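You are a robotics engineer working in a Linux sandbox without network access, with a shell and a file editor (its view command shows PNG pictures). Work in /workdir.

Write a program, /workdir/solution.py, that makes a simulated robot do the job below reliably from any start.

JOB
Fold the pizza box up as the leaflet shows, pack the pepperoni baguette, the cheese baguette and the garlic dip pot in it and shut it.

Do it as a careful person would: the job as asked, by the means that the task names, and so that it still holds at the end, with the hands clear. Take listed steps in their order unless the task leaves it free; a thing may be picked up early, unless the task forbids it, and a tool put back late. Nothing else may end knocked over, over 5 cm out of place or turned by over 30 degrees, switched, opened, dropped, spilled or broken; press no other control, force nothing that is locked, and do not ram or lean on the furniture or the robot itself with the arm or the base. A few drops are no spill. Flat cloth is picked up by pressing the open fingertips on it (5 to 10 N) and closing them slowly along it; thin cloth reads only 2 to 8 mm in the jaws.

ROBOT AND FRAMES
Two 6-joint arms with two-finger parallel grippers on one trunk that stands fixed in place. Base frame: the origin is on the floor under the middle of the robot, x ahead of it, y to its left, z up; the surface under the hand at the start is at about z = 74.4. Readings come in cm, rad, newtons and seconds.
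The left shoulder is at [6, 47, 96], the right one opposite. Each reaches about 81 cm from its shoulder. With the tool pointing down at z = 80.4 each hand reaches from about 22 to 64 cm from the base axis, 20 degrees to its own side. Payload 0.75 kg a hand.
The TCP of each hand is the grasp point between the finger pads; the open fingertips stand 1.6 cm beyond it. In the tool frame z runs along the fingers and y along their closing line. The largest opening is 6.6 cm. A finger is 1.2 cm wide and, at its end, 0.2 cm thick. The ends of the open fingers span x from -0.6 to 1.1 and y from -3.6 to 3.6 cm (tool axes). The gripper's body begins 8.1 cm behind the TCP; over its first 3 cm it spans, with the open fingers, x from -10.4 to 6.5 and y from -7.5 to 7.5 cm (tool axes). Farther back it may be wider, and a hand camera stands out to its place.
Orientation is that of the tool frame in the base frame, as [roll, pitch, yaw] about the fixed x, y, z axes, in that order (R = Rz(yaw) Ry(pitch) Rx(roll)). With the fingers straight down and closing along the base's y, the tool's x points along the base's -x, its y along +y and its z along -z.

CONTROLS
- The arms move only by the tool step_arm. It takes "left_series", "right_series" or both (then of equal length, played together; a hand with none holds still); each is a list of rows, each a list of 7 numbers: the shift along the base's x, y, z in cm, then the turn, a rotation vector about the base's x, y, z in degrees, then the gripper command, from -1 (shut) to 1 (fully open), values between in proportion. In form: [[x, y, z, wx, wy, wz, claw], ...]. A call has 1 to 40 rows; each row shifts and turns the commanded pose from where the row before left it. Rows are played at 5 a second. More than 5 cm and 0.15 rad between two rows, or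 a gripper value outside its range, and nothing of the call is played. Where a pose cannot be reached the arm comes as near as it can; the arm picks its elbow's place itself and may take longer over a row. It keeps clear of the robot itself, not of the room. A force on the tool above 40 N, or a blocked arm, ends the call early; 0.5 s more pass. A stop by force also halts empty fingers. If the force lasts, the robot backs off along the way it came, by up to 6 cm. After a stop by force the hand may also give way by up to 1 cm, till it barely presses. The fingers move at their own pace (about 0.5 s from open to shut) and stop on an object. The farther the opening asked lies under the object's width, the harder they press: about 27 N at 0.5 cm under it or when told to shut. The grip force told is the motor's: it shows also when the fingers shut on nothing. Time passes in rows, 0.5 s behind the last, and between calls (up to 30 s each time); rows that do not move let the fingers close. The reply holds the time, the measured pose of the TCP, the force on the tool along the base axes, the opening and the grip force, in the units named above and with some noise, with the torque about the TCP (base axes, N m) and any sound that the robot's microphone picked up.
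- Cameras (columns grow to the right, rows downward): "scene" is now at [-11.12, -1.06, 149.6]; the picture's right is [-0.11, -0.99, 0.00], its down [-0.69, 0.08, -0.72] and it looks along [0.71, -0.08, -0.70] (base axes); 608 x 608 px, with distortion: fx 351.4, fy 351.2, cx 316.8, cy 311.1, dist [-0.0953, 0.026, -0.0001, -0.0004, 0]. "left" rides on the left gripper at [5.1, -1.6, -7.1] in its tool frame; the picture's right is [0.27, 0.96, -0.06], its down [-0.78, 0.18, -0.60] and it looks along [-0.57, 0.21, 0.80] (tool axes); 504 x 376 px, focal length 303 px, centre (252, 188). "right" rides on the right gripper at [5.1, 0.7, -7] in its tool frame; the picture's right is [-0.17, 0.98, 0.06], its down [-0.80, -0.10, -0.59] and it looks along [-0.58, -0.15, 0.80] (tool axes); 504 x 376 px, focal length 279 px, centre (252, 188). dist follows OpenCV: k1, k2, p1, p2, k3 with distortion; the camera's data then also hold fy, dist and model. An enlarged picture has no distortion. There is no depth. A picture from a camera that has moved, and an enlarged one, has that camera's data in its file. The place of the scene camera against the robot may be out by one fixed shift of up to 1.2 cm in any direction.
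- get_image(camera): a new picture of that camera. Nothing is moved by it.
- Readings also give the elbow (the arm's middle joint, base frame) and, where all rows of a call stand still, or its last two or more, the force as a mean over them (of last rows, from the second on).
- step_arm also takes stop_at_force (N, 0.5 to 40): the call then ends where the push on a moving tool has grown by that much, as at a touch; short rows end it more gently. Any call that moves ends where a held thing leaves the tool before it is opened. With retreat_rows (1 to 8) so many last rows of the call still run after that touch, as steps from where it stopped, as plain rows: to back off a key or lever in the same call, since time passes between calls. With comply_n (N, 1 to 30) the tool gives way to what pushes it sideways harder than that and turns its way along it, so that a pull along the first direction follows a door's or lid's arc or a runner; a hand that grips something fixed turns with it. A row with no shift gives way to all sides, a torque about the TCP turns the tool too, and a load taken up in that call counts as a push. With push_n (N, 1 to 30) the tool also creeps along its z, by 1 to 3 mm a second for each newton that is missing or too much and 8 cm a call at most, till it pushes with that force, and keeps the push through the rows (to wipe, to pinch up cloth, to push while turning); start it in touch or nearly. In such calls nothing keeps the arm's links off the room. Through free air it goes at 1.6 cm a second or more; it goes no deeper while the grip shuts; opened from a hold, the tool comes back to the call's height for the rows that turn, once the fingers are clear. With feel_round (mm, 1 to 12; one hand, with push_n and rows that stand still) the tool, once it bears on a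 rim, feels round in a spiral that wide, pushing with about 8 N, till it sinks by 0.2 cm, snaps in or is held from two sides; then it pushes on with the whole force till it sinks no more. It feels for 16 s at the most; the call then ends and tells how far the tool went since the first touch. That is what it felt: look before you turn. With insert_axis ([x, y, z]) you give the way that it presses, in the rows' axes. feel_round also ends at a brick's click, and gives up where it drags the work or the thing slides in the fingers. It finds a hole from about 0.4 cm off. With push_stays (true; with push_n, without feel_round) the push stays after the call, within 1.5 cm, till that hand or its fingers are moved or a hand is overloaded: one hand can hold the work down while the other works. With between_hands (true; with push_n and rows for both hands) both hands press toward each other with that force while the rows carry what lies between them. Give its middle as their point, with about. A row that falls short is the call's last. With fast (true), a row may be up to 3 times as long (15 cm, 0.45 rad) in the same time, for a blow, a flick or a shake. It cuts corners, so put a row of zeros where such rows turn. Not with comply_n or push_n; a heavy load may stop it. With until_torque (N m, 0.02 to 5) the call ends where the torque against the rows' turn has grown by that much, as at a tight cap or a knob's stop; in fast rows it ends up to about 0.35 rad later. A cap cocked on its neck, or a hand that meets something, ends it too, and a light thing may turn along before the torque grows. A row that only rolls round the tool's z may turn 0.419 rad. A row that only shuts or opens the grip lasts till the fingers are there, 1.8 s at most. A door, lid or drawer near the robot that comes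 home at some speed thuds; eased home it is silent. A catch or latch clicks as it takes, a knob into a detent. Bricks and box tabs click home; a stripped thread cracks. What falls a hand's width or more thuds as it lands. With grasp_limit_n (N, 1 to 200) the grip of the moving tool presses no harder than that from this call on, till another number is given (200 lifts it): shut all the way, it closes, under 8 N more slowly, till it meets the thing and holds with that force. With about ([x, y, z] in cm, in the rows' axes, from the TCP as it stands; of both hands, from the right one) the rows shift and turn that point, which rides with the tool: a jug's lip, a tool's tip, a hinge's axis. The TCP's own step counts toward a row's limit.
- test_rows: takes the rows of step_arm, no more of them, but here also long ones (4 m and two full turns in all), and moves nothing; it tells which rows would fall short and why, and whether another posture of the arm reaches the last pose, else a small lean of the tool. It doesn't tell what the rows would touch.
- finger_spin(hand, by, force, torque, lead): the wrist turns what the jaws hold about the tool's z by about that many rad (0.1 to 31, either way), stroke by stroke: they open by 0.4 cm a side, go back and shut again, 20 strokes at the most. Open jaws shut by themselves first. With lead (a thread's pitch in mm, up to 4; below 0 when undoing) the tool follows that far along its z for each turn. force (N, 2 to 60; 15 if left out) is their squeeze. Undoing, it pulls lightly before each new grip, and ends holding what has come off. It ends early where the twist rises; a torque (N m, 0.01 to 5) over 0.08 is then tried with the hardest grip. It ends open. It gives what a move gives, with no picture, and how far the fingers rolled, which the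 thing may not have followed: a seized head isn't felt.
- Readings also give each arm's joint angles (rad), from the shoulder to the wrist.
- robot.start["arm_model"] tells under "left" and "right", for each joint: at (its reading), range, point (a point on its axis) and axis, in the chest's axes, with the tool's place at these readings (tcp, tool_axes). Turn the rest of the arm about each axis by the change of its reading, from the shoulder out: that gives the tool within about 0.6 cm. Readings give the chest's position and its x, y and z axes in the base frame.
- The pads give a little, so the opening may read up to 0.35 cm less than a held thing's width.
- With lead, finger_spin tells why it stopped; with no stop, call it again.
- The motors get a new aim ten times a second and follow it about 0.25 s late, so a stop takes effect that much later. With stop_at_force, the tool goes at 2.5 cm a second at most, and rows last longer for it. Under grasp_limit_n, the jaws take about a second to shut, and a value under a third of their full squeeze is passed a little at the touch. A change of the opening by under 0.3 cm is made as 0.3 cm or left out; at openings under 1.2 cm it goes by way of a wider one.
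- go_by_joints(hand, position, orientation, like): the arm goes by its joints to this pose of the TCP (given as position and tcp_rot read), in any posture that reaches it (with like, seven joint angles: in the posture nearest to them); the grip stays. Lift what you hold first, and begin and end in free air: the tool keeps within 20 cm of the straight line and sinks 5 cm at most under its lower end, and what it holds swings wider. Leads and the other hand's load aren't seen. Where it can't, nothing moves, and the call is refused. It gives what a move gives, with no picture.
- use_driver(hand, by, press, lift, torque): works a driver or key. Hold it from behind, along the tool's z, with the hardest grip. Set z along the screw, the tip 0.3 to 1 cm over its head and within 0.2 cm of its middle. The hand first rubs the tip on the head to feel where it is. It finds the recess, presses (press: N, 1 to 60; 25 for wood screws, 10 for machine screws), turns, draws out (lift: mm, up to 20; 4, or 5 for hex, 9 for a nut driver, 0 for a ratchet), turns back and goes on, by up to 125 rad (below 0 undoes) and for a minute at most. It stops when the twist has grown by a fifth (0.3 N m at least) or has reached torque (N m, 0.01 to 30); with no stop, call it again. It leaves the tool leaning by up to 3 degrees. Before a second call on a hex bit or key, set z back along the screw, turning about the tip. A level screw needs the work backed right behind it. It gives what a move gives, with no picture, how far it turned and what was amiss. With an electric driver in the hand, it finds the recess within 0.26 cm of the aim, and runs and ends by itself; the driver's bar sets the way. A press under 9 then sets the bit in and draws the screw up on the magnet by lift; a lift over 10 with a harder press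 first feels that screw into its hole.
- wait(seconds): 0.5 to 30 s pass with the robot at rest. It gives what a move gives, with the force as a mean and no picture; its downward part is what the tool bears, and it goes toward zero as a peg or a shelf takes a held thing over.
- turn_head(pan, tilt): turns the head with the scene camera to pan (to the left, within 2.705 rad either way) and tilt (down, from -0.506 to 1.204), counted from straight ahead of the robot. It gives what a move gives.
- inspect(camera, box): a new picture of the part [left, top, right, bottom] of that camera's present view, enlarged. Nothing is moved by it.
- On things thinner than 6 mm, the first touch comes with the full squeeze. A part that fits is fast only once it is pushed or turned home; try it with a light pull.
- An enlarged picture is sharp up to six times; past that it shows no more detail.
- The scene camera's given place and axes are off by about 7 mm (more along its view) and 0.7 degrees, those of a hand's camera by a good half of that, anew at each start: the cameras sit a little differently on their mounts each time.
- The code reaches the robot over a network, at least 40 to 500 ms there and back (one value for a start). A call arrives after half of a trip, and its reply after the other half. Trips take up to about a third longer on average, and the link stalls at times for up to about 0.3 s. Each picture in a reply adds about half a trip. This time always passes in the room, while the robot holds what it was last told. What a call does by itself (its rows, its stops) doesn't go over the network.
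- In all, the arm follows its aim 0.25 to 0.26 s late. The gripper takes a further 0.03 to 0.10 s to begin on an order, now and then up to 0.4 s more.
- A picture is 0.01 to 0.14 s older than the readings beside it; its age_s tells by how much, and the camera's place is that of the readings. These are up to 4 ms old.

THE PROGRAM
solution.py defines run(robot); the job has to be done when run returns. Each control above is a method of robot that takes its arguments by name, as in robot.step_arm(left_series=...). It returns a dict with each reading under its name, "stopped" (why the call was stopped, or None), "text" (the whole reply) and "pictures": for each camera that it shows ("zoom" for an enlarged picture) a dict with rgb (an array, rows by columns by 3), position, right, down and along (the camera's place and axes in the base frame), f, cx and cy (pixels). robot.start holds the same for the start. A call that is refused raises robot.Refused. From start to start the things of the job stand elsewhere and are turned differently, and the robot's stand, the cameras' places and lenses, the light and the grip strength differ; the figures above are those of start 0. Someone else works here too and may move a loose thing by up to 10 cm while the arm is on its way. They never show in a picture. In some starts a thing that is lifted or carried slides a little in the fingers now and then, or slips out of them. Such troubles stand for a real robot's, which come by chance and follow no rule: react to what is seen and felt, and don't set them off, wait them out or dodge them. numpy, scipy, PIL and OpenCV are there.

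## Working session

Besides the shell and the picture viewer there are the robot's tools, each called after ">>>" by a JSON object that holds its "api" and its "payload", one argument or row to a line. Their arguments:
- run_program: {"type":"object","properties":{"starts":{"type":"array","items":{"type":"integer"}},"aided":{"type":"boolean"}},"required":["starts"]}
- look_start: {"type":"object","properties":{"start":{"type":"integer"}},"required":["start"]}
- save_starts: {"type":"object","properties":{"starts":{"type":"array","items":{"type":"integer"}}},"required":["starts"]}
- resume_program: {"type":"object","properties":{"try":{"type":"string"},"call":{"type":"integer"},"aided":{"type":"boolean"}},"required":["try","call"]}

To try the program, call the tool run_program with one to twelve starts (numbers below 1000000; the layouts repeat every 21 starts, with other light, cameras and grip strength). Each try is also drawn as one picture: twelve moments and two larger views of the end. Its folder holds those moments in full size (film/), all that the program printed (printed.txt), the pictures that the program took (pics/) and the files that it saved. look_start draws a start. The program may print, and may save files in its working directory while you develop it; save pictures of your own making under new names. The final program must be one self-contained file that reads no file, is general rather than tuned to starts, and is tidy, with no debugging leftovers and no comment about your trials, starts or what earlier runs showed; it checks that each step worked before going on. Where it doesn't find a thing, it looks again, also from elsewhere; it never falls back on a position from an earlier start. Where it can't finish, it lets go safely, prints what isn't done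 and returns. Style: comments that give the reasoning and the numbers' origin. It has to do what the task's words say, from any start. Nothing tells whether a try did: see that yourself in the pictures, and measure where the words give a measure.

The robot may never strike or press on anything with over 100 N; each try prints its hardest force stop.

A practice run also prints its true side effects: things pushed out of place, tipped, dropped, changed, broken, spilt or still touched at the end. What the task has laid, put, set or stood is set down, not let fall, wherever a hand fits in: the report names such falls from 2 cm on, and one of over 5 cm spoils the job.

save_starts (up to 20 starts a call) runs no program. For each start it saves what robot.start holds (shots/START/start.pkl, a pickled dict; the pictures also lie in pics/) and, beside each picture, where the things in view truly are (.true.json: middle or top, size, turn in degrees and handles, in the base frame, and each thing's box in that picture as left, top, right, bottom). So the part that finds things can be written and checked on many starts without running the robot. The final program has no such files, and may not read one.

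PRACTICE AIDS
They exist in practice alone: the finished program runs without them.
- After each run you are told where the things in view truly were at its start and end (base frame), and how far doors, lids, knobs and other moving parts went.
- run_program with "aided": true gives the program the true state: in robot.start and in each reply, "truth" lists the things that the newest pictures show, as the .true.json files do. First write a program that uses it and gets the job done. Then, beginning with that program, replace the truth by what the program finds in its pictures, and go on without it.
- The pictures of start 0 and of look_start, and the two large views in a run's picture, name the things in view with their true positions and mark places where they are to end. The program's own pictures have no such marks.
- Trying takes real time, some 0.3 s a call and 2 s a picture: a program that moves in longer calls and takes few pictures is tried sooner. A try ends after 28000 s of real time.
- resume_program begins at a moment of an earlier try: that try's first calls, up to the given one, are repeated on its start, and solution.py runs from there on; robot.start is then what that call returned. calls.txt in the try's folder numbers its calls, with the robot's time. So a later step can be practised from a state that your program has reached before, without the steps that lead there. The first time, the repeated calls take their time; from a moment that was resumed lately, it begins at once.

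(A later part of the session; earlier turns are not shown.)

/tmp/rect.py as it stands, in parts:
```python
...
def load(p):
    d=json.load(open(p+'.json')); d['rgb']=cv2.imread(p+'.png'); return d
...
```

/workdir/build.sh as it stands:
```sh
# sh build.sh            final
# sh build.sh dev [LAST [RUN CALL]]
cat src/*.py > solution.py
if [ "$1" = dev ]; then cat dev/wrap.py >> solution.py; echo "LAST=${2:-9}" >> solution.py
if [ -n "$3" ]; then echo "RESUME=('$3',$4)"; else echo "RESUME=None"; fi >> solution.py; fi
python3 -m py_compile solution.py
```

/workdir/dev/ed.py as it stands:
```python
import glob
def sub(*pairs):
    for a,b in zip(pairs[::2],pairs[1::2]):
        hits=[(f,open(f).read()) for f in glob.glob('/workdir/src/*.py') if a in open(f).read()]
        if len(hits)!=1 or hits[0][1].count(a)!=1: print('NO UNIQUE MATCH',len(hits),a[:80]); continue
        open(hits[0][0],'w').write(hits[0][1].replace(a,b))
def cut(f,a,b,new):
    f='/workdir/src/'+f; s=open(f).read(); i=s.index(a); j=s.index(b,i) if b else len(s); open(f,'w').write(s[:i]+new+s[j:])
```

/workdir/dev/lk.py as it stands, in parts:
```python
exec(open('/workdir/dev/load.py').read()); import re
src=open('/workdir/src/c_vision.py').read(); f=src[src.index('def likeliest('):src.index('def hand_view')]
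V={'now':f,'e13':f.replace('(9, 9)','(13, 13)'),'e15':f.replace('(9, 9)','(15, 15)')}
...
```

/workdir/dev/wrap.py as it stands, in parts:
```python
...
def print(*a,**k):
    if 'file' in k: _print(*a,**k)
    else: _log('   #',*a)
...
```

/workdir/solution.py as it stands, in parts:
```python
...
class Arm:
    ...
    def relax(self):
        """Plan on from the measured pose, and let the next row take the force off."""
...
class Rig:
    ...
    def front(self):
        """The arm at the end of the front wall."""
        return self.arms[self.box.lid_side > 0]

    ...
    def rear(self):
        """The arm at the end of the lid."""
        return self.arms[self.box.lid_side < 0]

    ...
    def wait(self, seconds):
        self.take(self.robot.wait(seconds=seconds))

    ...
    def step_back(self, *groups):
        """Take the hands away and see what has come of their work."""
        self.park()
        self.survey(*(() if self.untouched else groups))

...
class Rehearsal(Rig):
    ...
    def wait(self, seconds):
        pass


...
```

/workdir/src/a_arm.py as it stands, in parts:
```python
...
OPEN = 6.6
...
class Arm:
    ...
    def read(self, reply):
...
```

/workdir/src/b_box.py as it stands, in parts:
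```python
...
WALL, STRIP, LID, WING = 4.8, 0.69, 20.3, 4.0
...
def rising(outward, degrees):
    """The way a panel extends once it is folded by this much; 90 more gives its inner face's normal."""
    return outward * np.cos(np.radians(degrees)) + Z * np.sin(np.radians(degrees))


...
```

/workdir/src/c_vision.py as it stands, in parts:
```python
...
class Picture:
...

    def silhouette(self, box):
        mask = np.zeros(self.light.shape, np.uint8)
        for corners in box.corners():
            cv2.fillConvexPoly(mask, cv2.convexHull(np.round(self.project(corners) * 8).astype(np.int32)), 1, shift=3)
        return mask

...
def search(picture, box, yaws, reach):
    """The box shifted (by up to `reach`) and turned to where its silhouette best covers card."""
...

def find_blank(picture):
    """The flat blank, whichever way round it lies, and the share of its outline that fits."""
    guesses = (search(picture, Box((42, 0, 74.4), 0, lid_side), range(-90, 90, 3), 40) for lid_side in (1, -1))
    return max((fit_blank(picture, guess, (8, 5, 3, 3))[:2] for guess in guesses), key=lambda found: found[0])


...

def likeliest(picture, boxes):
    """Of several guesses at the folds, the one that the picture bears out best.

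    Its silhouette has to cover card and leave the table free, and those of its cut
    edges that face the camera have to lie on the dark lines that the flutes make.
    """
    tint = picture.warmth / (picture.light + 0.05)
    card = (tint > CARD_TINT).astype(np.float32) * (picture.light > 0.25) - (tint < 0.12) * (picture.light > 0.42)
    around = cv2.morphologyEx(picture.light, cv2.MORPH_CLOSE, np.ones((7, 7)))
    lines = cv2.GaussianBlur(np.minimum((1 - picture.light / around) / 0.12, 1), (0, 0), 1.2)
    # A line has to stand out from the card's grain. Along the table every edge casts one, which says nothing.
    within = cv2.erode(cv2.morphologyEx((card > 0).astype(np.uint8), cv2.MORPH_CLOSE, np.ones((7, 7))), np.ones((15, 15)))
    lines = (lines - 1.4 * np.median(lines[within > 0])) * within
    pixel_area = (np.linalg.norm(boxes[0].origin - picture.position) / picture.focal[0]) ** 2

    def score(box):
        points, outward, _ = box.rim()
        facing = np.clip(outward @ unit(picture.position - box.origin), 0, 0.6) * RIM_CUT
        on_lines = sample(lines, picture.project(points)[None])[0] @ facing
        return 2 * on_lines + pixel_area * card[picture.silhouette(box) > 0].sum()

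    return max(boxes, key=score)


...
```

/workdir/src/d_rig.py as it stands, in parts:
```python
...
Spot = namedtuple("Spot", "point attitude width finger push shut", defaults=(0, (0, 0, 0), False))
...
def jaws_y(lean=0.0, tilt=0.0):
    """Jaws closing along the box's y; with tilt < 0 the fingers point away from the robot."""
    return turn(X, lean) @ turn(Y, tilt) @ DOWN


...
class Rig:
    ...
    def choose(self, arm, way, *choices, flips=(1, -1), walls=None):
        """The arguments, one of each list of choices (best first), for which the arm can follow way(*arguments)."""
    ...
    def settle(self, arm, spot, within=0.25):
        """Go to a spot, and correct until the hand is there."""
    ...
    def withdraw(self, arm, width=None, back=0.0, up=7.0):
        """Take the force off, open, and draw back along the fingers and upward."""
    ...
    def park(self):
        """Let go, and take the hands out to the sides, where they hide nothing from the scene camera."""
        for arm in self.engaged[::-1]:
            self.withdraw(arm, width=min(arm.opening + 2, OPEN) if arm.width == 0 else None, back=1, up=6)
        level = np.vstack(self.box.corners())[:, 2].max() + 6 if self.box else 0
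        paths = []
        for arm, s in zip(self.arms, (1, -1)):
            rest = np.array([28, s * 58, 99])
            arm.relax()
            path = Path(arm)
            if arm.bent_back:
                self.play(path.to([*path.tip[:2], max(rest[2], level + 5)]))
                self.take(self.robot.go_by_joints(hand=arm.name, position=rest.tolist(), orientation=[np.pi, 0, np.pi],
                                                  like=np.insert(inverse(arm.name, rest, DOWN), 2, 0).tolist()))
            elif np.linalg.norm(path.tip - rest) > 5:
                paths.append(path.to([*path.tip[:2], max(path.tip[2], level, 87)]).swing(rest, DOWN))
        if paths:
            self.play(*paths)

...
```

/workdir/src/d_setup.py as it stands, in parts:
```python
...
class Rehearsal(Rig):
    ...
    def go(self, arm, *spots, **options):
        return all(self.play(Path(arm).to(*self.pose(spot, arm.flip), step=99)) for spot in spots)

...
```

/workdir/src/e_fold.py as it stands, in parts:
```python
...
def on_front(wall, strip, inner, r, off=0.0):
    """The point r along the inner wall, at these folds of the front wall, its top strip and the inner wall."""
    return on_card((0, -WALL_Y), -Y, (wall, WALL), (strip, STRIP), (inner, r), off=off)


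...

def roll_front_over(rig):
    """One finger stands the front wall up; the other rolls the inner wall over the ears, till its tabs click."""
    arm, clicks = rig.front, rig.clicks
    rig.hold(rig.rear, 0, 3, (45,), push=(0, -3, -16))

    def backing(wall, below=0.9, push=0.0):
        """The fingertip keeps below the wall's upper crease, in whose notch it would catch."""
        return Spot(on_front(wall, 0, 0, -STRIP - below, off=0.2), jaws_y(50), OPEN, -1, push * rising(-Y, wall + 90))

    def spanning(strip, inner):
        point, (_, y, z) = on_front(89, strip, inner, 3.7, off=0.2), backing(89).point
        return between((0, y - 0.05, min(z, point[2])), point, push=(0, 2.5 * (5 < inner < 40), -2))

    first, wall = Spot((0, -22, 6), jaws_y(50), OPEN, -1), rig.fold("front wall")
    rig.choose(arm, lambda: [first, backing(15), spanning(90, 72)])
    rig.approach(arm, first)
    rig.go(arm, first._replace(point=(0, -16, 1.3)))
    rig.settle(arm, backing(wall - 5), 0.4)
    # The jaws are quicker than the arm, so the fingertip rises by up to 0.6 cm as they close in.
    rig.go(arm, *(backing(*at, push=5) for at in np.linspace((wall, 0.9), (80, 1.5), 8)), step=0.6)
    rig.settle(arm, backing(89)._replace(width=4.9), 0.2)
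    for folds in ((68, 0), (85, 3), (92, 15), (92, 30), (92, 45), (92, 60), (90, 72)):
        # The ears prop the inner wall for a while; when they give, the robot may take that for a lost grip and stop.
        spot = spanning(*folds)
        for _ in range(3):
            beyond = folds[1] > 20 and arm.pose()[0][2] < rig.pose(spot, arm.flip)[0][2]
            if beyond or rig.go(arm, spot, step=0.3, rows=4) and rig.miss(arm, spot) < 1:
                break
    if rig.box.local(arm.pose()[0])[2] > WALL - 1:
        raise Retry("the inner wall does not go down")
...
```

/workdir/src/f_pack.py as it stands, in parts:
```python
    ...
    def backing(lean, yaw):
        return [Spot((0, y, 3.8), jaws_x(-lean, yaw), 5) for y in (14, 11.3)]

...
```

View /tmp/m.png

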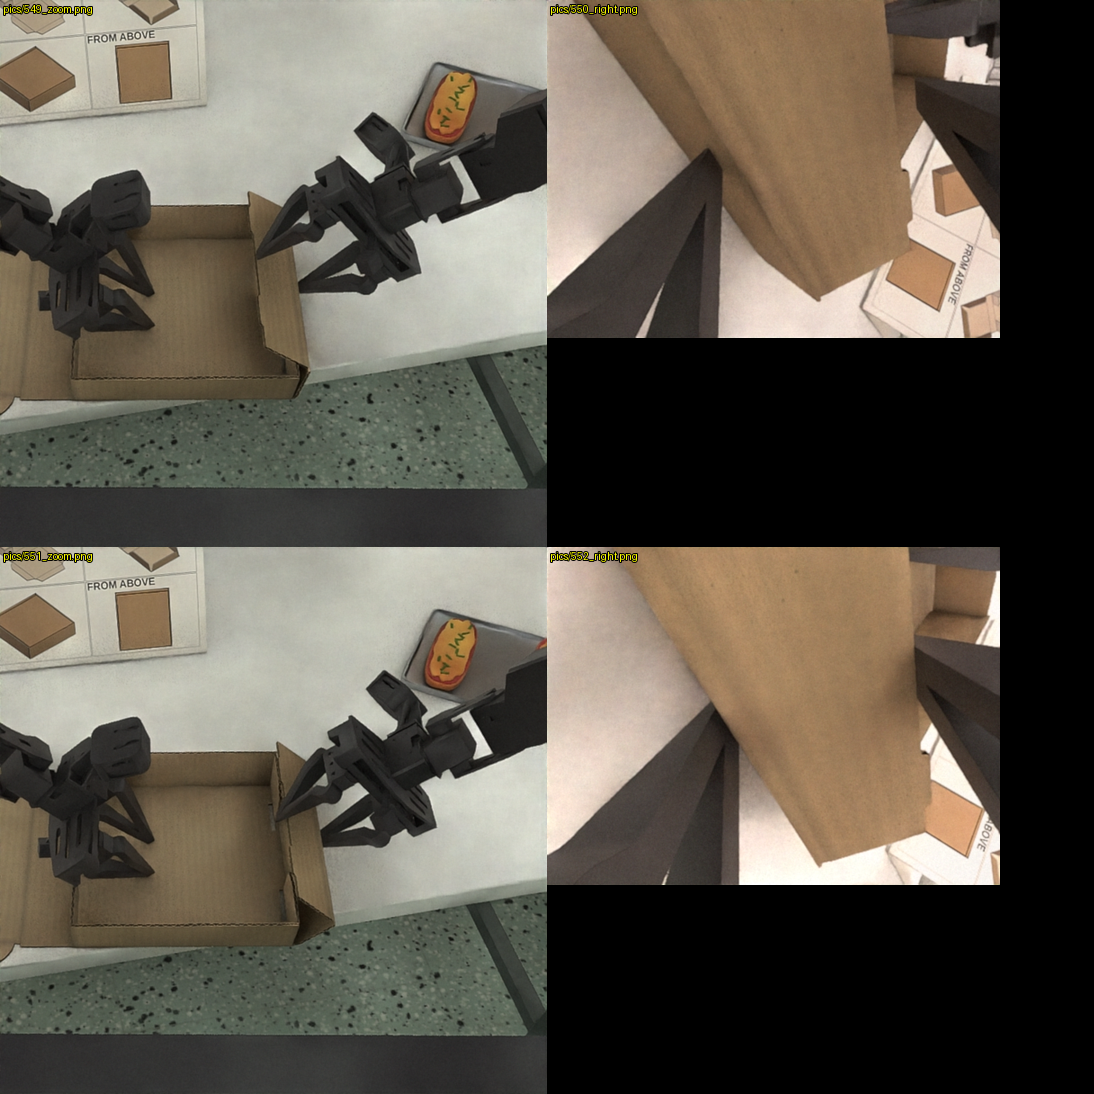

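```bash
cd /workdir && python3 - <<'E'
exec(open('/workdir/dev/ed.py').read())
sub('''    def backing(wall, below=0.9, push=0.0):
        """The fingertip keeps below the wall's upper crease, in whose notch it would catch."""
        return Spot(on_front(wall, 0, 0, -STRIP - below, off=0.2), jaws_y(50), OPEN, -1, push * rising(-Y, wall + 90))
''','''    def backing(wall, below=0.9, lean=50, width=OPEN, push=0.0):
        """The fingertip keeps below the wall's upper crease, in whose notch it would catch."""
        return Spot(on_front(wall, 0, 0, -STRIP - below, off=0.2), jaws_y(lean), width, -1, push * rising(-Y, wall + 90))
''')
sub('''    rig.choose(arm, lambda: [first, backing(15), spanning(90, 72)])
''','''    # Leaning by 58 degrees, the upper fingertip passes 1 cm outside the inner wall's edge as the jaws close in.
    narrowed = backing(85, 1.3, 58, width=4.9, push=3)
    rig.choose(arm, lambda: [first, backing(15), narrowed, spanning(90, 72)])
''')
sub('''    rig.go(arm, *(backing(*at, push=5) for at in np.linspace((wall, 0.9), (80, 1.5), 8)), step=0.6)
    rig.settle(arm, backing(89)._replace(width=4.9), 0.2)
''','''    rig.go(arm, *(backing(*at, push=5) for at in np.linspace((wall, 0.9, 50), (80, 1.5, 58), 8)), step=0.6)
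    rig.go(arm, narrowed, rows=4)
    rig.settle(arm, backing(89, width=4.9), 0.2)
''')
sub('''            self.withdraw(arm, width=min(arm.opening + 2, OPEN) if arm.width == 0 else None, back=1, up=6)
''','''            # Jaws that are kept wider than they were told have hold of something, too.
            gripping = arm.width == 0 or arm.opening > arm.width + 0.1
            self.withdraw(arm, width=min(arm.opening + 2, OPEN) if gripping else None, back=1, up=6)
''')
E
grep -n "class Rehearsal" -A75 src/d_setup.py; grep -n "withdraw(" src/*.py | cut -c1-150; sh build.sh dev 0
```

```text
84:class Rehearsal(Rig):
85-    """Goes through a move in thought, and keeps the worst that the hands would meet (cm)."""
86-
87-    def __init__(self, rig, box, move):
88-        vars(self).update(vars(rig), arms=[copy.copy(arm) for arm in rig.arms], box=box, engaged=[], untouched=False)
89-        self.worst = dict.fromkeys(self.arms, 0.0)
90-        with suppress(Retry):
91-            move(self)
92-
93-    def play(self, *paths, **options):
94-        for path in paths:
95-            arm, (tip, axes, width, push) = path.arm, path.samples[-1]
96-            arm.q, arm.aim, arm.width, arm.opening, arm.push = arm.joints(tip, axes), (tip, axes), width, max(width, CARD), push
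97-            hand = np.vstack([tip + np.outer((-0.5, 0.5), width * axes[:, 1]), tip + HULL @ axes.T])
98-            # The tray and the pot are less than 3 cm high.
99-            low = hand[:, 2] < self.box.origin[2] + 3.5
100-            room, inside = self.table.at(hand)
101-            # Card that is pressed within 2.3 cm of the table's edge can seesaw over it.
102-            pressing = push[2] < -5 and tip[2] < self.box.origin[2] + 1
103-            self.worst[arm] = max(self.worst[arm], self.strain(arm, tip, axes) + np.max(1.5 - room[low], initial=0)
104-                                  + 3 * pressing * max(2.3 - inside[:2].min(), 0))
105-        return True
106-
107-    def go(self, arm, *spots, **options):
108-        return all(self.play(Path(arm).to(*self.pose(spot, arm.flip), step=99)) for spot in spots)
109-
110-    def miss(self, arm, spot):
111-        return 0
112-
113-    def travel(self, *where):
114-        pass
115-
116-    def wait(self, seconds):
117-        pass
118-
119-
120-def best_place(rig, move):
121-    """Where to drag the box next, so that the hands reach well, press on the table, and touch no other thing."""
122-    here = rig.box
123-    rim = here.local(here.rim()[0][RIM_CUT][::3])
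124-
125-    def room(first, last):
126-        """The box's least distance from another thing on a straight way."""
127-        return rig.table.at(np.linspace(first.place(rim), last.place(rim), 1 if first is last else 10))[0].min()
128-
129-    def drawbacks(box):
130-        # Most moves go best at (42, -11), square to the robot. A drag has to be worth its while.
131-        off = (box.origin[0] - 42) / 8, (box.origin[1] * box.lid_side + 11) / 20, box.yaw / 24
132-        return ((0.8 + np.sum(np.square(off))) * (box is not here) + 0.5 * max(3 - room(box, box), 0) ** 2
133-                + max(7 - rig.table.at(box.origin)[1][0], 0))
134-
135-    places = [Box((x, y * here.lid_side, here.origin[2]), yaw, here.lid_side, here.angles)
136-              for x in np.arange(37.5, 52, 1.5) for y in range(-23, 8, 2) for yaw in range(-16, 17, 4)]
137-    enough = min(room(here, here) - 0.5, 1)
138-    open_ways = sorted((box for box in places if room(here, box) >= enough), key=here.apart)
139-    best = np.inf, here
140-    for box in [here] + sorted(places, key=drawbacks):
141-        cost = drawbacks(box)
142-        if cost >= best[0]:
143-            break
144-        cost += 3 * sum(Rehearsal(rig, box, move).worst.values())
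145-        if cost < best[0]:
146-            # Where something lies in the straight way, go round it by another place.
147-            stops = [box] if box is here or box in open_ways else (stop for stop in open_ways if room(stop, box) >= enough + 0.3)
148-            best = next(((cost, stop) for stop in stops), best)
149-    return best[1]
150-
151-
152-def drag_box(rig, goal):
153-    """Take the box along under the fingertips, which grip the card better than the table does.
154-
155-    To turn it they have to be far apart; but a panel that hovers is pressed only where nothing else is in reach.
156-    """
157-    start = rig.box
158-    if rig.fold("front wall") > 80:
159-        pinch_front_wall(rig)
src/d_rig.py:209:    def withdraw(self, arm, width=None, back=0.0, up=7.0):
src/d_rig.py:223:            self.withdraw(arm, width=min(arm.opening + 2, OPEN) if gripping else None, back=1, up=6)
src/e_fold.py:42:    rig.withdraw(arm, back=3, up=2)
src/e_fold.py:61:    rig.withdraw(presser, up=9)
src/e_fold.py:63:    rig.withdraw(lifter, width=4, back=6, up=2)
src/e_fold.py:132:    rig.withdraw(arm, up=6)
src/e_fold.py:199:    rig.withdraw(arm, width=2.5, up=6)
src/e_fold.py:257:    rig.withdraw(arm, width=3, back=7, up=0)
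src/e_fold.py:299:    rig.withdraw(arm, width=max(arm.opening + 2, 3), up=8)
src/e_fold.py:375:    rig.withdraw(arm, back=3, up=4)
src/f_pack.py:106:        rig.withdraw(arm, width=min(arm.opening + 1.2, OPEN), up=8)
src/f_pack.py:161:        rig.withdraw(rig.front, width=2.5, back=12, up=0)
src/f_pack.py:184:    rig.withdraw(backer, back=5, up=1)
src/f_pack.py:195:    rig.withdraw(arm, up=9)
src/f_pack.py:196:    rig.withdraw(backer, back=5, up=3)
```

>>> {"api": "run_program", "payload": {
  "starts": [306],
  "aided": true
}}

```text
start 306: the program ran to its end; ended at 284 s after 128 calls; force stops 0; side effects: none; picture: runs/090_start306/film.png
truly, at the start (base frame, cm): pizza box middle [47.2, -3.8, 74.8], turned 19.0 degrees; pepperoni baguette middle [67.8, -46.5, 75.9], turned -21.0 degrees; pizza box inside top [47.1, -3.7, 74.9], turned 19.0 degrees; cheese baguette middle [71.6, -35.5, 75.9], turned 156.0 degrees; garlic dip pot middle [38.3, 47.2, 75.9], turned -109.0 degrees; pizza box lid middle [38.7, 20.3, 74.8], turned to 0.0 degrees (shut 90.0, open 0.0); pizza box back wall middle [42.9, 8.5, 74.8], turned to -0.0 degrees (shut 90.0, open 0.0); pizza box left lid wing middle [27.7, 16.8, 74.8], turned to 0.0 degrees (shut 90.0, open 0.0); pizza box left back ear middle [31.0, 4.3, 74.8], turned to 0.0 degrees (shut 90.0, open 0.0); pizza box right lid wing middle [49.5, 24.5, 74.8], turned to 0.0 degrees (shut 90.0, open 0.0); pizza box right back ear middle [54.7, 12.6, 74.8], turned to 0.0 degrees (shut 90.0, open 0.0); pizza box lid flap middle [34.7, 31.8, 74.8], turned to 0.0 degrees (shut 90.0, open 0.0); pizza box left side middle [35.3, -8.0, 74.8], turned to 0.0 degrees (shut 90.0, open 0.0); pizza box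 right side middle [59.1, 0.3, 74.8], turned to 0.0 degrees (shut 90.0, open 0.0); pizza box front wall middle [51.5, -16.2, 74.8], turned to -0.0 degrees (shut 90.0, open 0.0); pizza box left front ear middle [39.8, -20.5, 74.8], turned to -0.0 degrees (shut 90.0, open 0.0)
truly, at the end (base frame, cm): pizza box middle [45.9, -7.6, 74.8], turned 0.0 degrees; pepperoni baguette middle [67.8, -46.5, 75.9], turned -21.0 degrees; pizza box inside top [45.9, -7.4, 74.9], turned 0.0 degrees; cheese baguette middle [71.6, -35.5, 75.9], turned 156.0 degrees; garlic dip pot middle [38.3, 47.2, 75.9], turned -109.0 degrees; pizza box lid flap middle [45.8, 30.1, 74.8], turned to 0.0 degrees (shut 90.0, open 0.0); pizza box inner wall middle [46.0, -26.1, 74.8], turned to -0.0 degrees (shut 90.0, open 0.0); pizza box left front ear middle [33.4, -20.9, 74.8], turned to 0.0 degrees (shut 90.0, open 0.0); pizza box wall top middle [46.0, -23.4, 74.8], turned to 0.1 degrees (shut 90.0, open 0.0)
truly, parts that move: pizza box lid turns from 90 (shut) to 0 (open) degrees: 0 at the start, 0 to 0 on the way, -0 at the end; pizza box back wall turns from 90 (shut) to 0 (open) degrees: -0 at the start, -0 to -0 on the way, -0 at the end; pizza box left lid wing turns from 90 (shut) to 0 (open) degrees: 0 at the start, 0 to 0.1 on the way, 0.1 at the end; pizza box left back ear turns from 90 (shut) to 0 (open) degrees: 0 at the start, 0 to 0 on the way, 0 at the end; pizza box right lid wing turns from 90 (shut) to 0 (open) degrees: 0 at the start, 0 to 0.1 on the way, 0.1 at the end; pizza box right back ear turns from 90 (shut) to 0 (open) degrees: 0 at the start, 0 to 0 on the way, 0 at the end; pizza box lid flap turns from 90 (shut) to 0 (open) degrees: 0 at the start, 0 to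 0 on the way, 0 at the end; pizza box left side turns from 90 (shut) to 0 (open) degrees: 0 at the start, 0 to 0 on the way, 0 at the end
```

```bash
cd /workdir; cat runs/090_start306/log.txt | cut -c1-150; cat > dev/mkst.py <<'E'
import pickle,glob,numpy as np
last=max(glob.glob('/workdir/runs/090_start306/st*.pkl'),key=lambda f:int(f.split('/st')[-1][:-4]))
(arms,box,tilt),step=pickle.load(open(last,'rb'))
print(last,box[:3])
o=box[0]+[41.2-45.9,-2.0+7.6,0]
A=dict(box[3]); A.update({'near side':82,'far side':84,'near front ear':92,'far front ear':92,'near back ear':92,'far back ear':92,'front wall':20,'top strip':56})
pickle.dump(((arms,(o,1.0,box[2],A),tilt),3),open('/workdir/runs/086_start306/st483.pkl','wb'))
pickle.dump(((arms,(o,1.0,box[2],A),tilt),3),open('/workdir/runs/086_start306/st495.pkl','wb'))
E
python3 dev/mkst.py; cat > dev/jam.py <<'E'
_ff=fold_front
def fold_front(rig):
    rig.wait(.5)
    if RESUME[1]==495:
        rig.engaged=[rig.rear,rig.front]; rig.front.width=4.9; rig.rear.width=4.0
        for a in rig.arms: a.relax(); a.flip=1
        rig.rear.push=np.array([0,-3,-16.])
    rig.step_back({"front wall": (*range(18, 72, 4), 90), "top strip": range(0, 88, 8), "inner wall": (0,) if RESUME[1]==483 else (20, 98)})
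    _ff(rig)
E
sh build.sh dev 3 086_start306 495; cat dev/jam.py >> solution.py
```

```text
@0 STEP set_up
food 38,45:4.5/0.47 67,-48:4.8/1.00 70,-36:5.0/0.56
   = [46.7 -5.3] 19 p40
cal left 7 1.00 [-0.2  0.1  0.1 -0.   0.  -1.2] [-0.2 -1.3  2.6 -0.2  0.3  0.7]
   = [46.7 -5.2] 19 p72
cal right 7 1.00 [-0.3  0.1 -0.1  0.2 -1.9  0.2] [-1.5 -1.2  2.5  0.2 -0.3  0.4]
@58 t=126 drag_box 45,-9,-4
   = [45.4 -9. ] -0 p95
   = [45.4 -9. ] -0 p126
cal left 14 1.00 [-0.3  0.1  0.1 -0.1  0.  -1.3] [-0.1 -1.2  2.5 -0.2  0.3  0.7]
   = [45.3 -9. ] -0 p155
cal right 14 1.00 [-0.4  0.1 -0.1  0.2 -1.8  0.2] [-1.5 -1.1  2.6  0.2 -0.3  0.4]
   # The box is folded, packed and shut.
END 128 t=284 sL=0 sR=0 feL=0 feR=0 beL=0 beR=0 fw=-0 top=0 in=-0 bw=-0 lid=-0 wL=0 wR=0 flap=0
/workdir/runs/090_start306/st58.pkl (array([46.67065219, -5.23574795, 77.01428677]), np.float64(18.93154367880073), 1)
```

>>> {"api": "resume_program", "payload": {
  "try": "086_start306",
  "call": 495,
  "aided": true
}}

```text
start 306: the program ran to its end; ended at 1254 s after 64 calls; force stops 2, the hardest at 40 N; side effects: none; picture: runs/091_start306/film.png
truly, at the start (base frame, cm): pizza box middle [47.2, -3.8, 74.8], turned 19.0 degrees; pepperoni baguette middle [67.8, -46.5, 75.9], turned -21.0 degrees; pizza box inside top [47.1, -3.7, 74.9], turned 19.0 degrees; cheese baguette middle [71.6, -35.5, 75.9], turned 156.0 degrees; garlic dip pot middle [38.3, 47.2, 75.9], turned -109.0 degrees; pizza box lid middle [38.7, 20.3, 74.8], turned to 0.0 degrees (shut 90.0, open 0.0); pizza box back wall middle [42.9, 8.5, 74.8], turned to -0.0 degrees (shut 90.0, open 0.0); pizza box left lid wing middle [27.7, 16.8, 74.8], turned to 0.0 degrees (shut 90.0, open 0.0);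 pizza box left back ear middle [31.0, 4.3, 74.8], turned to 0.0 degrees (shut 90.0, open 0.0); pizza box right lid wing middle [49.5, 24.5, 74.8], turned to 0.0 degrees (shut 90.0, open 0.0); pizza box right back ear middle [54.7, 12.6, 74.8], turned to 0.0 degrees (shut 90.0, open 0.0); pizza box lid flap middle [34.7, 31.8, 74.8], turned to 0.0 degrees (shut 90.0, open 0.0); pizza box left side middle [35.3, -8.0, 74.8], turned to 0.0 degrees (shut 90.0, open 0.0); pizza box right side middle [59.1, 0.3, 74.8], turned to 0.0 degrees (shut 90.0, open 0.0); pizza box front wall middle [51.5, -16.2, 74.8], turned to -0.0 degrees (shut 90.0, open 0.0); pizza box left front ear middle [39.8, -20.5, 74.8], turned to -0.0 degrees (shut 90.0, open 0.0)
truly, at the end (base frame, cm): pizza box middle [42.0, -0.8, 74.8], turned 4.0 degrees; pepperoni baguette middle [67.8, -46.5, 75.9], turned -21.0 degrees; pizza box inside top [42.0, -0.6, 74.9], turned 4.0 degrees; cheese baguette middle [71.6, -35.5, 75.9], turned 156.0 degrees; garlic dip pot middle [38.3, 47.2, 75.9], turned -109.0 degrees; pizza box lid flap middle [39.2, 36.8, 74.8], turned to 0.0 degrees (shut 90.0, open 0.0); pizza box left lid wing middle [28.5, 24.2, 74.8], turned to 1.1 degrees (shut 90.0, open 0.0); pizza box lid middle [40.1, 24.8, 74.8], turned to -0.0 degrees (shut 90.0, open 0.0)
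truly, parts that move: pizza box lid turns from 90 (shut) to 0 (open) degrees: 0 at the start, -0.1 to 0 on the way, -0 at the end; pizza box back wall turns from 90 (shut) to 0 (open) degrees: -0 at the start, -0 to 2.2 on the way, 0 at the end; pizza box left lid wing turns from 90 (shut) to 0 (open) degrees: 0 at the start, 0 to 1.1 on the way, 1.1 at the end; pizza box left back ear turns from 90 (shut) to 0 (open) degrees: 0 at the start, 0 to 91.4 on the way, 91.4 at the end; pizza box right lid wing turns from 90 (shut) to 0 (open) degrees: 0 at the start, 0 to 1.3 on the way, 1.3 at the end; pizza box right back ear turns from 90 (shut) to 0 (open) degrees: 0 at the start, 0 to 92.5 on the way, 92.5 at the end; pizza box lid flap turns from 90 (shut) to 0 (open) degrees: 0 at the start, 0 to 0 on the way, 0 at the end; pizza box left side turns from 90 (shut) to 0 (open) degrees: 0 at the start, 0 to 91.6 on the way, 88.8 at the end
```

```bash
cd /workdir && sed 's/  */ /g; s/\[ /[/g; s/ \]/]/g; s/\. / /g; s/\.\]/]/g; s/\b0\././g; s/roll_front_o //' runs/091_start306/v.txt | cut -c1-130
```

```text
@497 STEP fold_front
 = [40.6 -1.1] 0 fw=22(38) top=40(61) in=20(1) p559
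@505 t=1159 roll_front_over
 chose roll_front_over l [45, 0] 1 strain .0
 508 l [0 3 2] e [.2 .2 .1] F [-5 4 4] w4.0 sL=82 sR=84 feL=91 feR=90 beL=91 beR=92 fw=38 top=61 x=411 y=-19
 509 l [0 3 .6] e [.1 -.1 .2] F [-3 3 17] w4.0
 press l [.05 2.87 .82]
 chose roll_front_over r [] 1 strain .0
 512 r [0 -22 6] e [.2 -.1 -0] F [-6 -2 3] w6.6
 513 r [0 -16 1.3] e [-.1 0 .1] F [-7 -4 5] w6.6
 514 r [0 -14.4 1.1] e [-.1 -.1 .2] F [-7 -5 6] w6.6
 515 r [0 -11.4 3.4] e [1.1 -1.9 -1.4] F [-10 -20 0] w6.6 fw=64 top=58 x=417 y=-15 yaw=3
 516 r [0 -11.2 3.6] e [1.7 -2.1 -.9] F [2 -22 -16] w5.9 fw=46 top=75 in=4 bw=2 x=421 y=-12 tilt=2
 ! 517 roll_front_over stopped stopped in row 6 (right hand): the force on the tool passed its limit at 40 N (the re
 518 r [0 -10.9 4] e [1.8 -2.6 -2.1] F [1 0 0] w5.1 fw=36 top=92 in=6 y=-10
 # Letting go and looking again: the right hand does not get to its place.
 = [41.5 -2.1] 3 POSERR [.02 -2.01] fw=37(41) top=42(61) in=22(1) p579
@525 t=1196 roll_front_over
 chose roll_front_over l [45, 0] 1 strain .0
 528 l [0 3 2] e [-.2 .1 -.1] F [-6 6 7] w4.0 fw=38 top=61 in=1 bw=-0 tilt=0
 529 l [0 3 .6] e [-0 -0 .2] F [-9 7 16] w4.0
 press l [-.02 2.96 .82]
 chose roll_front_over r [] 1 strain .0
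 532 r [0 -22 6] e [.2 -.1 0] F [-8 -2 4] w6.6
 533 r [0 -16 1.3] e [.1 -.3 .1] F [-8 -4 6] w6.6 fw=47 top=82 in=3
 534 r [0 -14.1 2] e [.2 -.1 0] F [-4 -4 0] w6.6 fw=62 top=79
 535 r [0 -11.4 3.4] e [-.1 .4 .1] F [-8 -10 4] w6.6 feL=99 feR=96 fw=91 top=57 in=1
 536 r [0 -11.2 3.6] e [-.1 0 -.1] F [-3 -4 4] w4.9 feL=97 feR=95
 537 r [0 -10.9 4] e [.1 -.6 -.4] F [1 -1 -7] w4.9 feL=92 feR=91 fw=82 top=61
 538 r [0 -10.9 4] e [.1 -.4 -.1] F [-2 -3 -8] w4.9 fw=87
 539 r [0 -10.9 4] e [.2 -.2 0] F [0 -3 -9] w4.9 feL=97 feR=95 fw=90 top=58
 540 r [0 -11 4] e [.1 .1 0] F [2 -2 -4] w5.2 sL=84 feL=100 feR=98 top=63 in=4
 541 r [0 -11 4] e [-0 0 -0] F [-8 -9 3] w4.9 sL=87 sR=87 feR=99 top=79 in=9
 542 r [0 -11 4] e [-0 0 .3] F [-11 -15 6] w4.6 sL=90 sR=90 top=85 in=16
 543 r [0 -11 3.2] e [0 .2 .9] F [-4 -9 20] w4.5 in=19
 544 r [0 -11 2.4] e [-.1 -0 -.8] F [3 1 8] w3.7 sL=92 sR=92 feL=93 feR=93 top=99 in=42
 545 r [0 -11 1.5] e [-.1 0 -.1] F [12 9 0] w2.4 feL=91 feR=92 in=59
 546 r [0 -10.4 1.3] e [-.1 .1 .2] F [12 8 -1] w1.5 sL=90 feL=90 feR=90 top=77 in=92
 547 r [0 -10.4 1.2] e [-.1 -.1 .3] F [10 6 1] w1.1 sR=90 top=70 in=109
 548 r [0 -10.4 1] e [-0 -.2 .4] F [-14 -15 26] w0.8 sL=88 top=71
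 ! 549 roll_front_over stopped stopped in row 3 (right hand): the force on the tool passed its limit at 40 N (the re
 550 r [0 -10.4 1] e [-0 -.2 .4] F [8 7 1] w0.8 top=76 in=104
 551 r [0 -10.4 1.3] e [-0 -.1 .1] F [10 9 -5] w0.9 top=74 in=106
 552 r [0 -10.4 1.2] e [-0 -0 .2] F [7 5 -1] w1.1 top=72
 ! 553 roll_front_over heard click, click
 553 r [0 -10.4 1] e [.1 -.1 .3] F [-18 -16 22] w0.8 top=81 in=99
 = [41.4 -2.2] 4 POSERR [-.06 -2.2] fw=90(90) top=16(82) in=20(97) p614
 # The box is folded, packed and shut.
END 559 t=1254 sL=89 sR=90 feL=90 feR=90 beL=91 beR=92 fw=90 top=82 in=97 bw=0 lid=-0 wL=1 wR=1 flap=0
```

```bash
cd /workdir; python3 - <<'E'
import re
s=open('/workdir/src/c_vision.py').read()
print(re.findall(r'^(?:def|class) (\w+)',s,re.M))
i=s.index('def find_blank') if 'def find_blank' in s else 0
for n in re.findall(r'^(?:def) (\w+)',s,re.M):
    if n in('fit_box','likeliest','search','visible_rim','outline','edge_fit','edges','silhouette','seen_rim','match_edges'):
        m=re.search(r'^def %s\(.*?(?=^def |^class |\Z)'%n,s,re.M|re.S); print(m.group(0).rstrip()); print()
E
cat dev/load.py
```

```text
['Picture', 'sample', 'align', 'Plan', 'search', 'fit_blank', 'find_blank', 'fit_box', 'likeliest', 'hand_view', 'calibrate', 'Table', 'patches', 'find_food']
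def search(picture, box, yaws, reach):
    """The box shifted (by up to `reach`) and turned to where its silhouette best covers card."""
    plan = Plan(box.origin[2], box.origin[:2] - 50, box.origin[:2] + 50)
    rgb = plan.view(picture)
    tint = (rgb[..., 0] - rgb[..., 2]) / (rgb.mean(2) + 0.05)
    # Card counts for, bare table against, and what is dark (arms, deck, floor) not at all.
    card = ((tint > CARD_TINT) & (tint < 0.8)).astype(np.float32) - ((tint < 0.12) & (rgb.mean(2) > 0.55))
    margin = int(reach / plan.cell)
    card = np.pad(card, margin)
    pixels, best = picture.project(plan.points), (-np.inf, None)
    for yaw in yaws:
        inside = sample(picture.silhouette(box.moved(yaw=yaw)), pixels)
        pattern = 2 * inside.astype(np.float32) - cv2.dilate(inside, plan.disc(2.5))
        _, score, _, at = cv2.minMaxLoc(cv2.matchTemplate(card, pattern, cv2.TM_CCORR))
        if score > best[0]:
            best = score, box.moved(np.r_[(np.array(at) - margin) * plan.cell, 0], yaw)
    return best[1]

def fit_box(picture, box, radii):
    """Fit the box's place, and within a few degrees its folds, to its outline against the table."""
    def views(x):
        return [(picture, box.moved((*x[:2], 0), x[2], {name: box.angles[name] + change
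                                                        for name, change in zip(CREASES, x[3:])}))]

    # Only back wall and lid together are long enough for their outline to tell their fold.
    x, fit = align(views, [2, 2, 5] + [{"back wall": 6, "lid": 0.1}.get(name, 0.7) for name in CREASES], radii)
    return fit, views(x)[0][1]

def likeliest(picture, boxes):
    """Of several guesses at the folds, the one that the picture bears out best.

    Its silhouette has to cover card and leave the table free, and those of its cut
    edges that face the camera have to lie on the dark lines that the flutes make.
    """
    tint = picture.warmth / (picture.light + 0.05)
    card = (tint > CARD_TINT).astype(np.float32) * (picture.light > 0.25) - (tint < 0.12) * (picture.light > 0.42)
    around = cv2.morphologyEx(picture.light, cv2.MORPH_CLOSE, np.ones((7, 7)))
    lines = cv2.GaussianBlur(np.minimum((1 - picture.light / around) / 0.12, 1), (0, 0), 1.2)
    # A line has to stand out from the card's grain. Along the table every edge casts one, which says nothing.
    within = cv2.erode(cv2.morphologyEx((card > 0).astype(np.uint8), cv2.MORPH_CLOSE, np.ones((7, 7))), np.ones((15, 15)))
    lines = (lines - 1.4 * np.median(lines[within > 0])) * within
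    pixel_area = (np.linalg.norm(boxes[0].origin - picture.position) / picture.focal[0]) ** 2

    def score(box):
        points, outward, _ = box.rim()
        facing = np.clip(outward @ unit(picture.position - box.origin), 0, 0.6) * RIM_CUT
        on_lines = sample(lines, picture.project(points)[None])[0] @ facing
        return 2 * on_lines + pixel_area * card[picture.silhouette(box) > 0].sum()

    return max(boxes, key=score)

import glob,pickle,json,sys,time
for f in sorted(glob.glob('/workdir/src/*.py')): exec(compile(open(f).read(),f,'exec'))
np.set_printoptions(precision=2,suppress=True,linewidth=200)
def draw(p,box,raw=None):
    im=np.ascontiguousarray(np.clip(p.rgb[...,::-1]*200,0,255).astype('u1'))
    n,f,u,a=p.outline(box); o,ok=p.card_edges(u,a,4)
    for q,k,d in zip(u,ok,o): cv2.circle(im,tuple(q.round().astype(int)),1,(0,255,0) if k and abs(d)<2 else (0,0,255),-1)
    return im
def tile(ims,cols,s=1,f='/tmp/m.png'):
    ims=[cv2.resize(i,None,fx=s,fy=s,interpolation=cv2.INTER_AREA) for i in ims]; h=max(i.shape[0] for i in ims); w=max(i.shape[1] for i in ims)
    ims=[np.pad(i,((0,h-i.shape[0]),(0,w-i.shape[1]),(0,0))) for i in ims]; ims+=[ims[0]*0]*(-len(ims)%cols)
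    cv2.imwrite(f,np.vstack([np.hstack(ims[i:i+cols]) for i in range(0,len(ims),cols)]))
def loadpic(f):
    c=json.load(open(f.replace('.png','.json'))); c['rgb']=cv2.imread(f)[...,::-1]; return c
SH={'sL':'near side','sR':'far side','feL':'near front ear','feR':'far front ear','beL':'near back ear','beR':'far back ear','fw':'front wall','top':'top strip','in':'inner wall','bw':'back wall','lid':'lid','wL':'near wing','wR':'far wing','flap':'flap'}
def state(run,n):
    (arms,b,tilt),step=pickle.load(open(f'/workdir/runs/{run}/st{n}.pkl','rb')); return arms,Box(*b),tilt
def spic(run,name,tilt):
    p=Picture(loadpic(f'/workdir/runs/{run}/pics/{name}.png')); return p.seen_from(p.position,tilt@p.axes)
```

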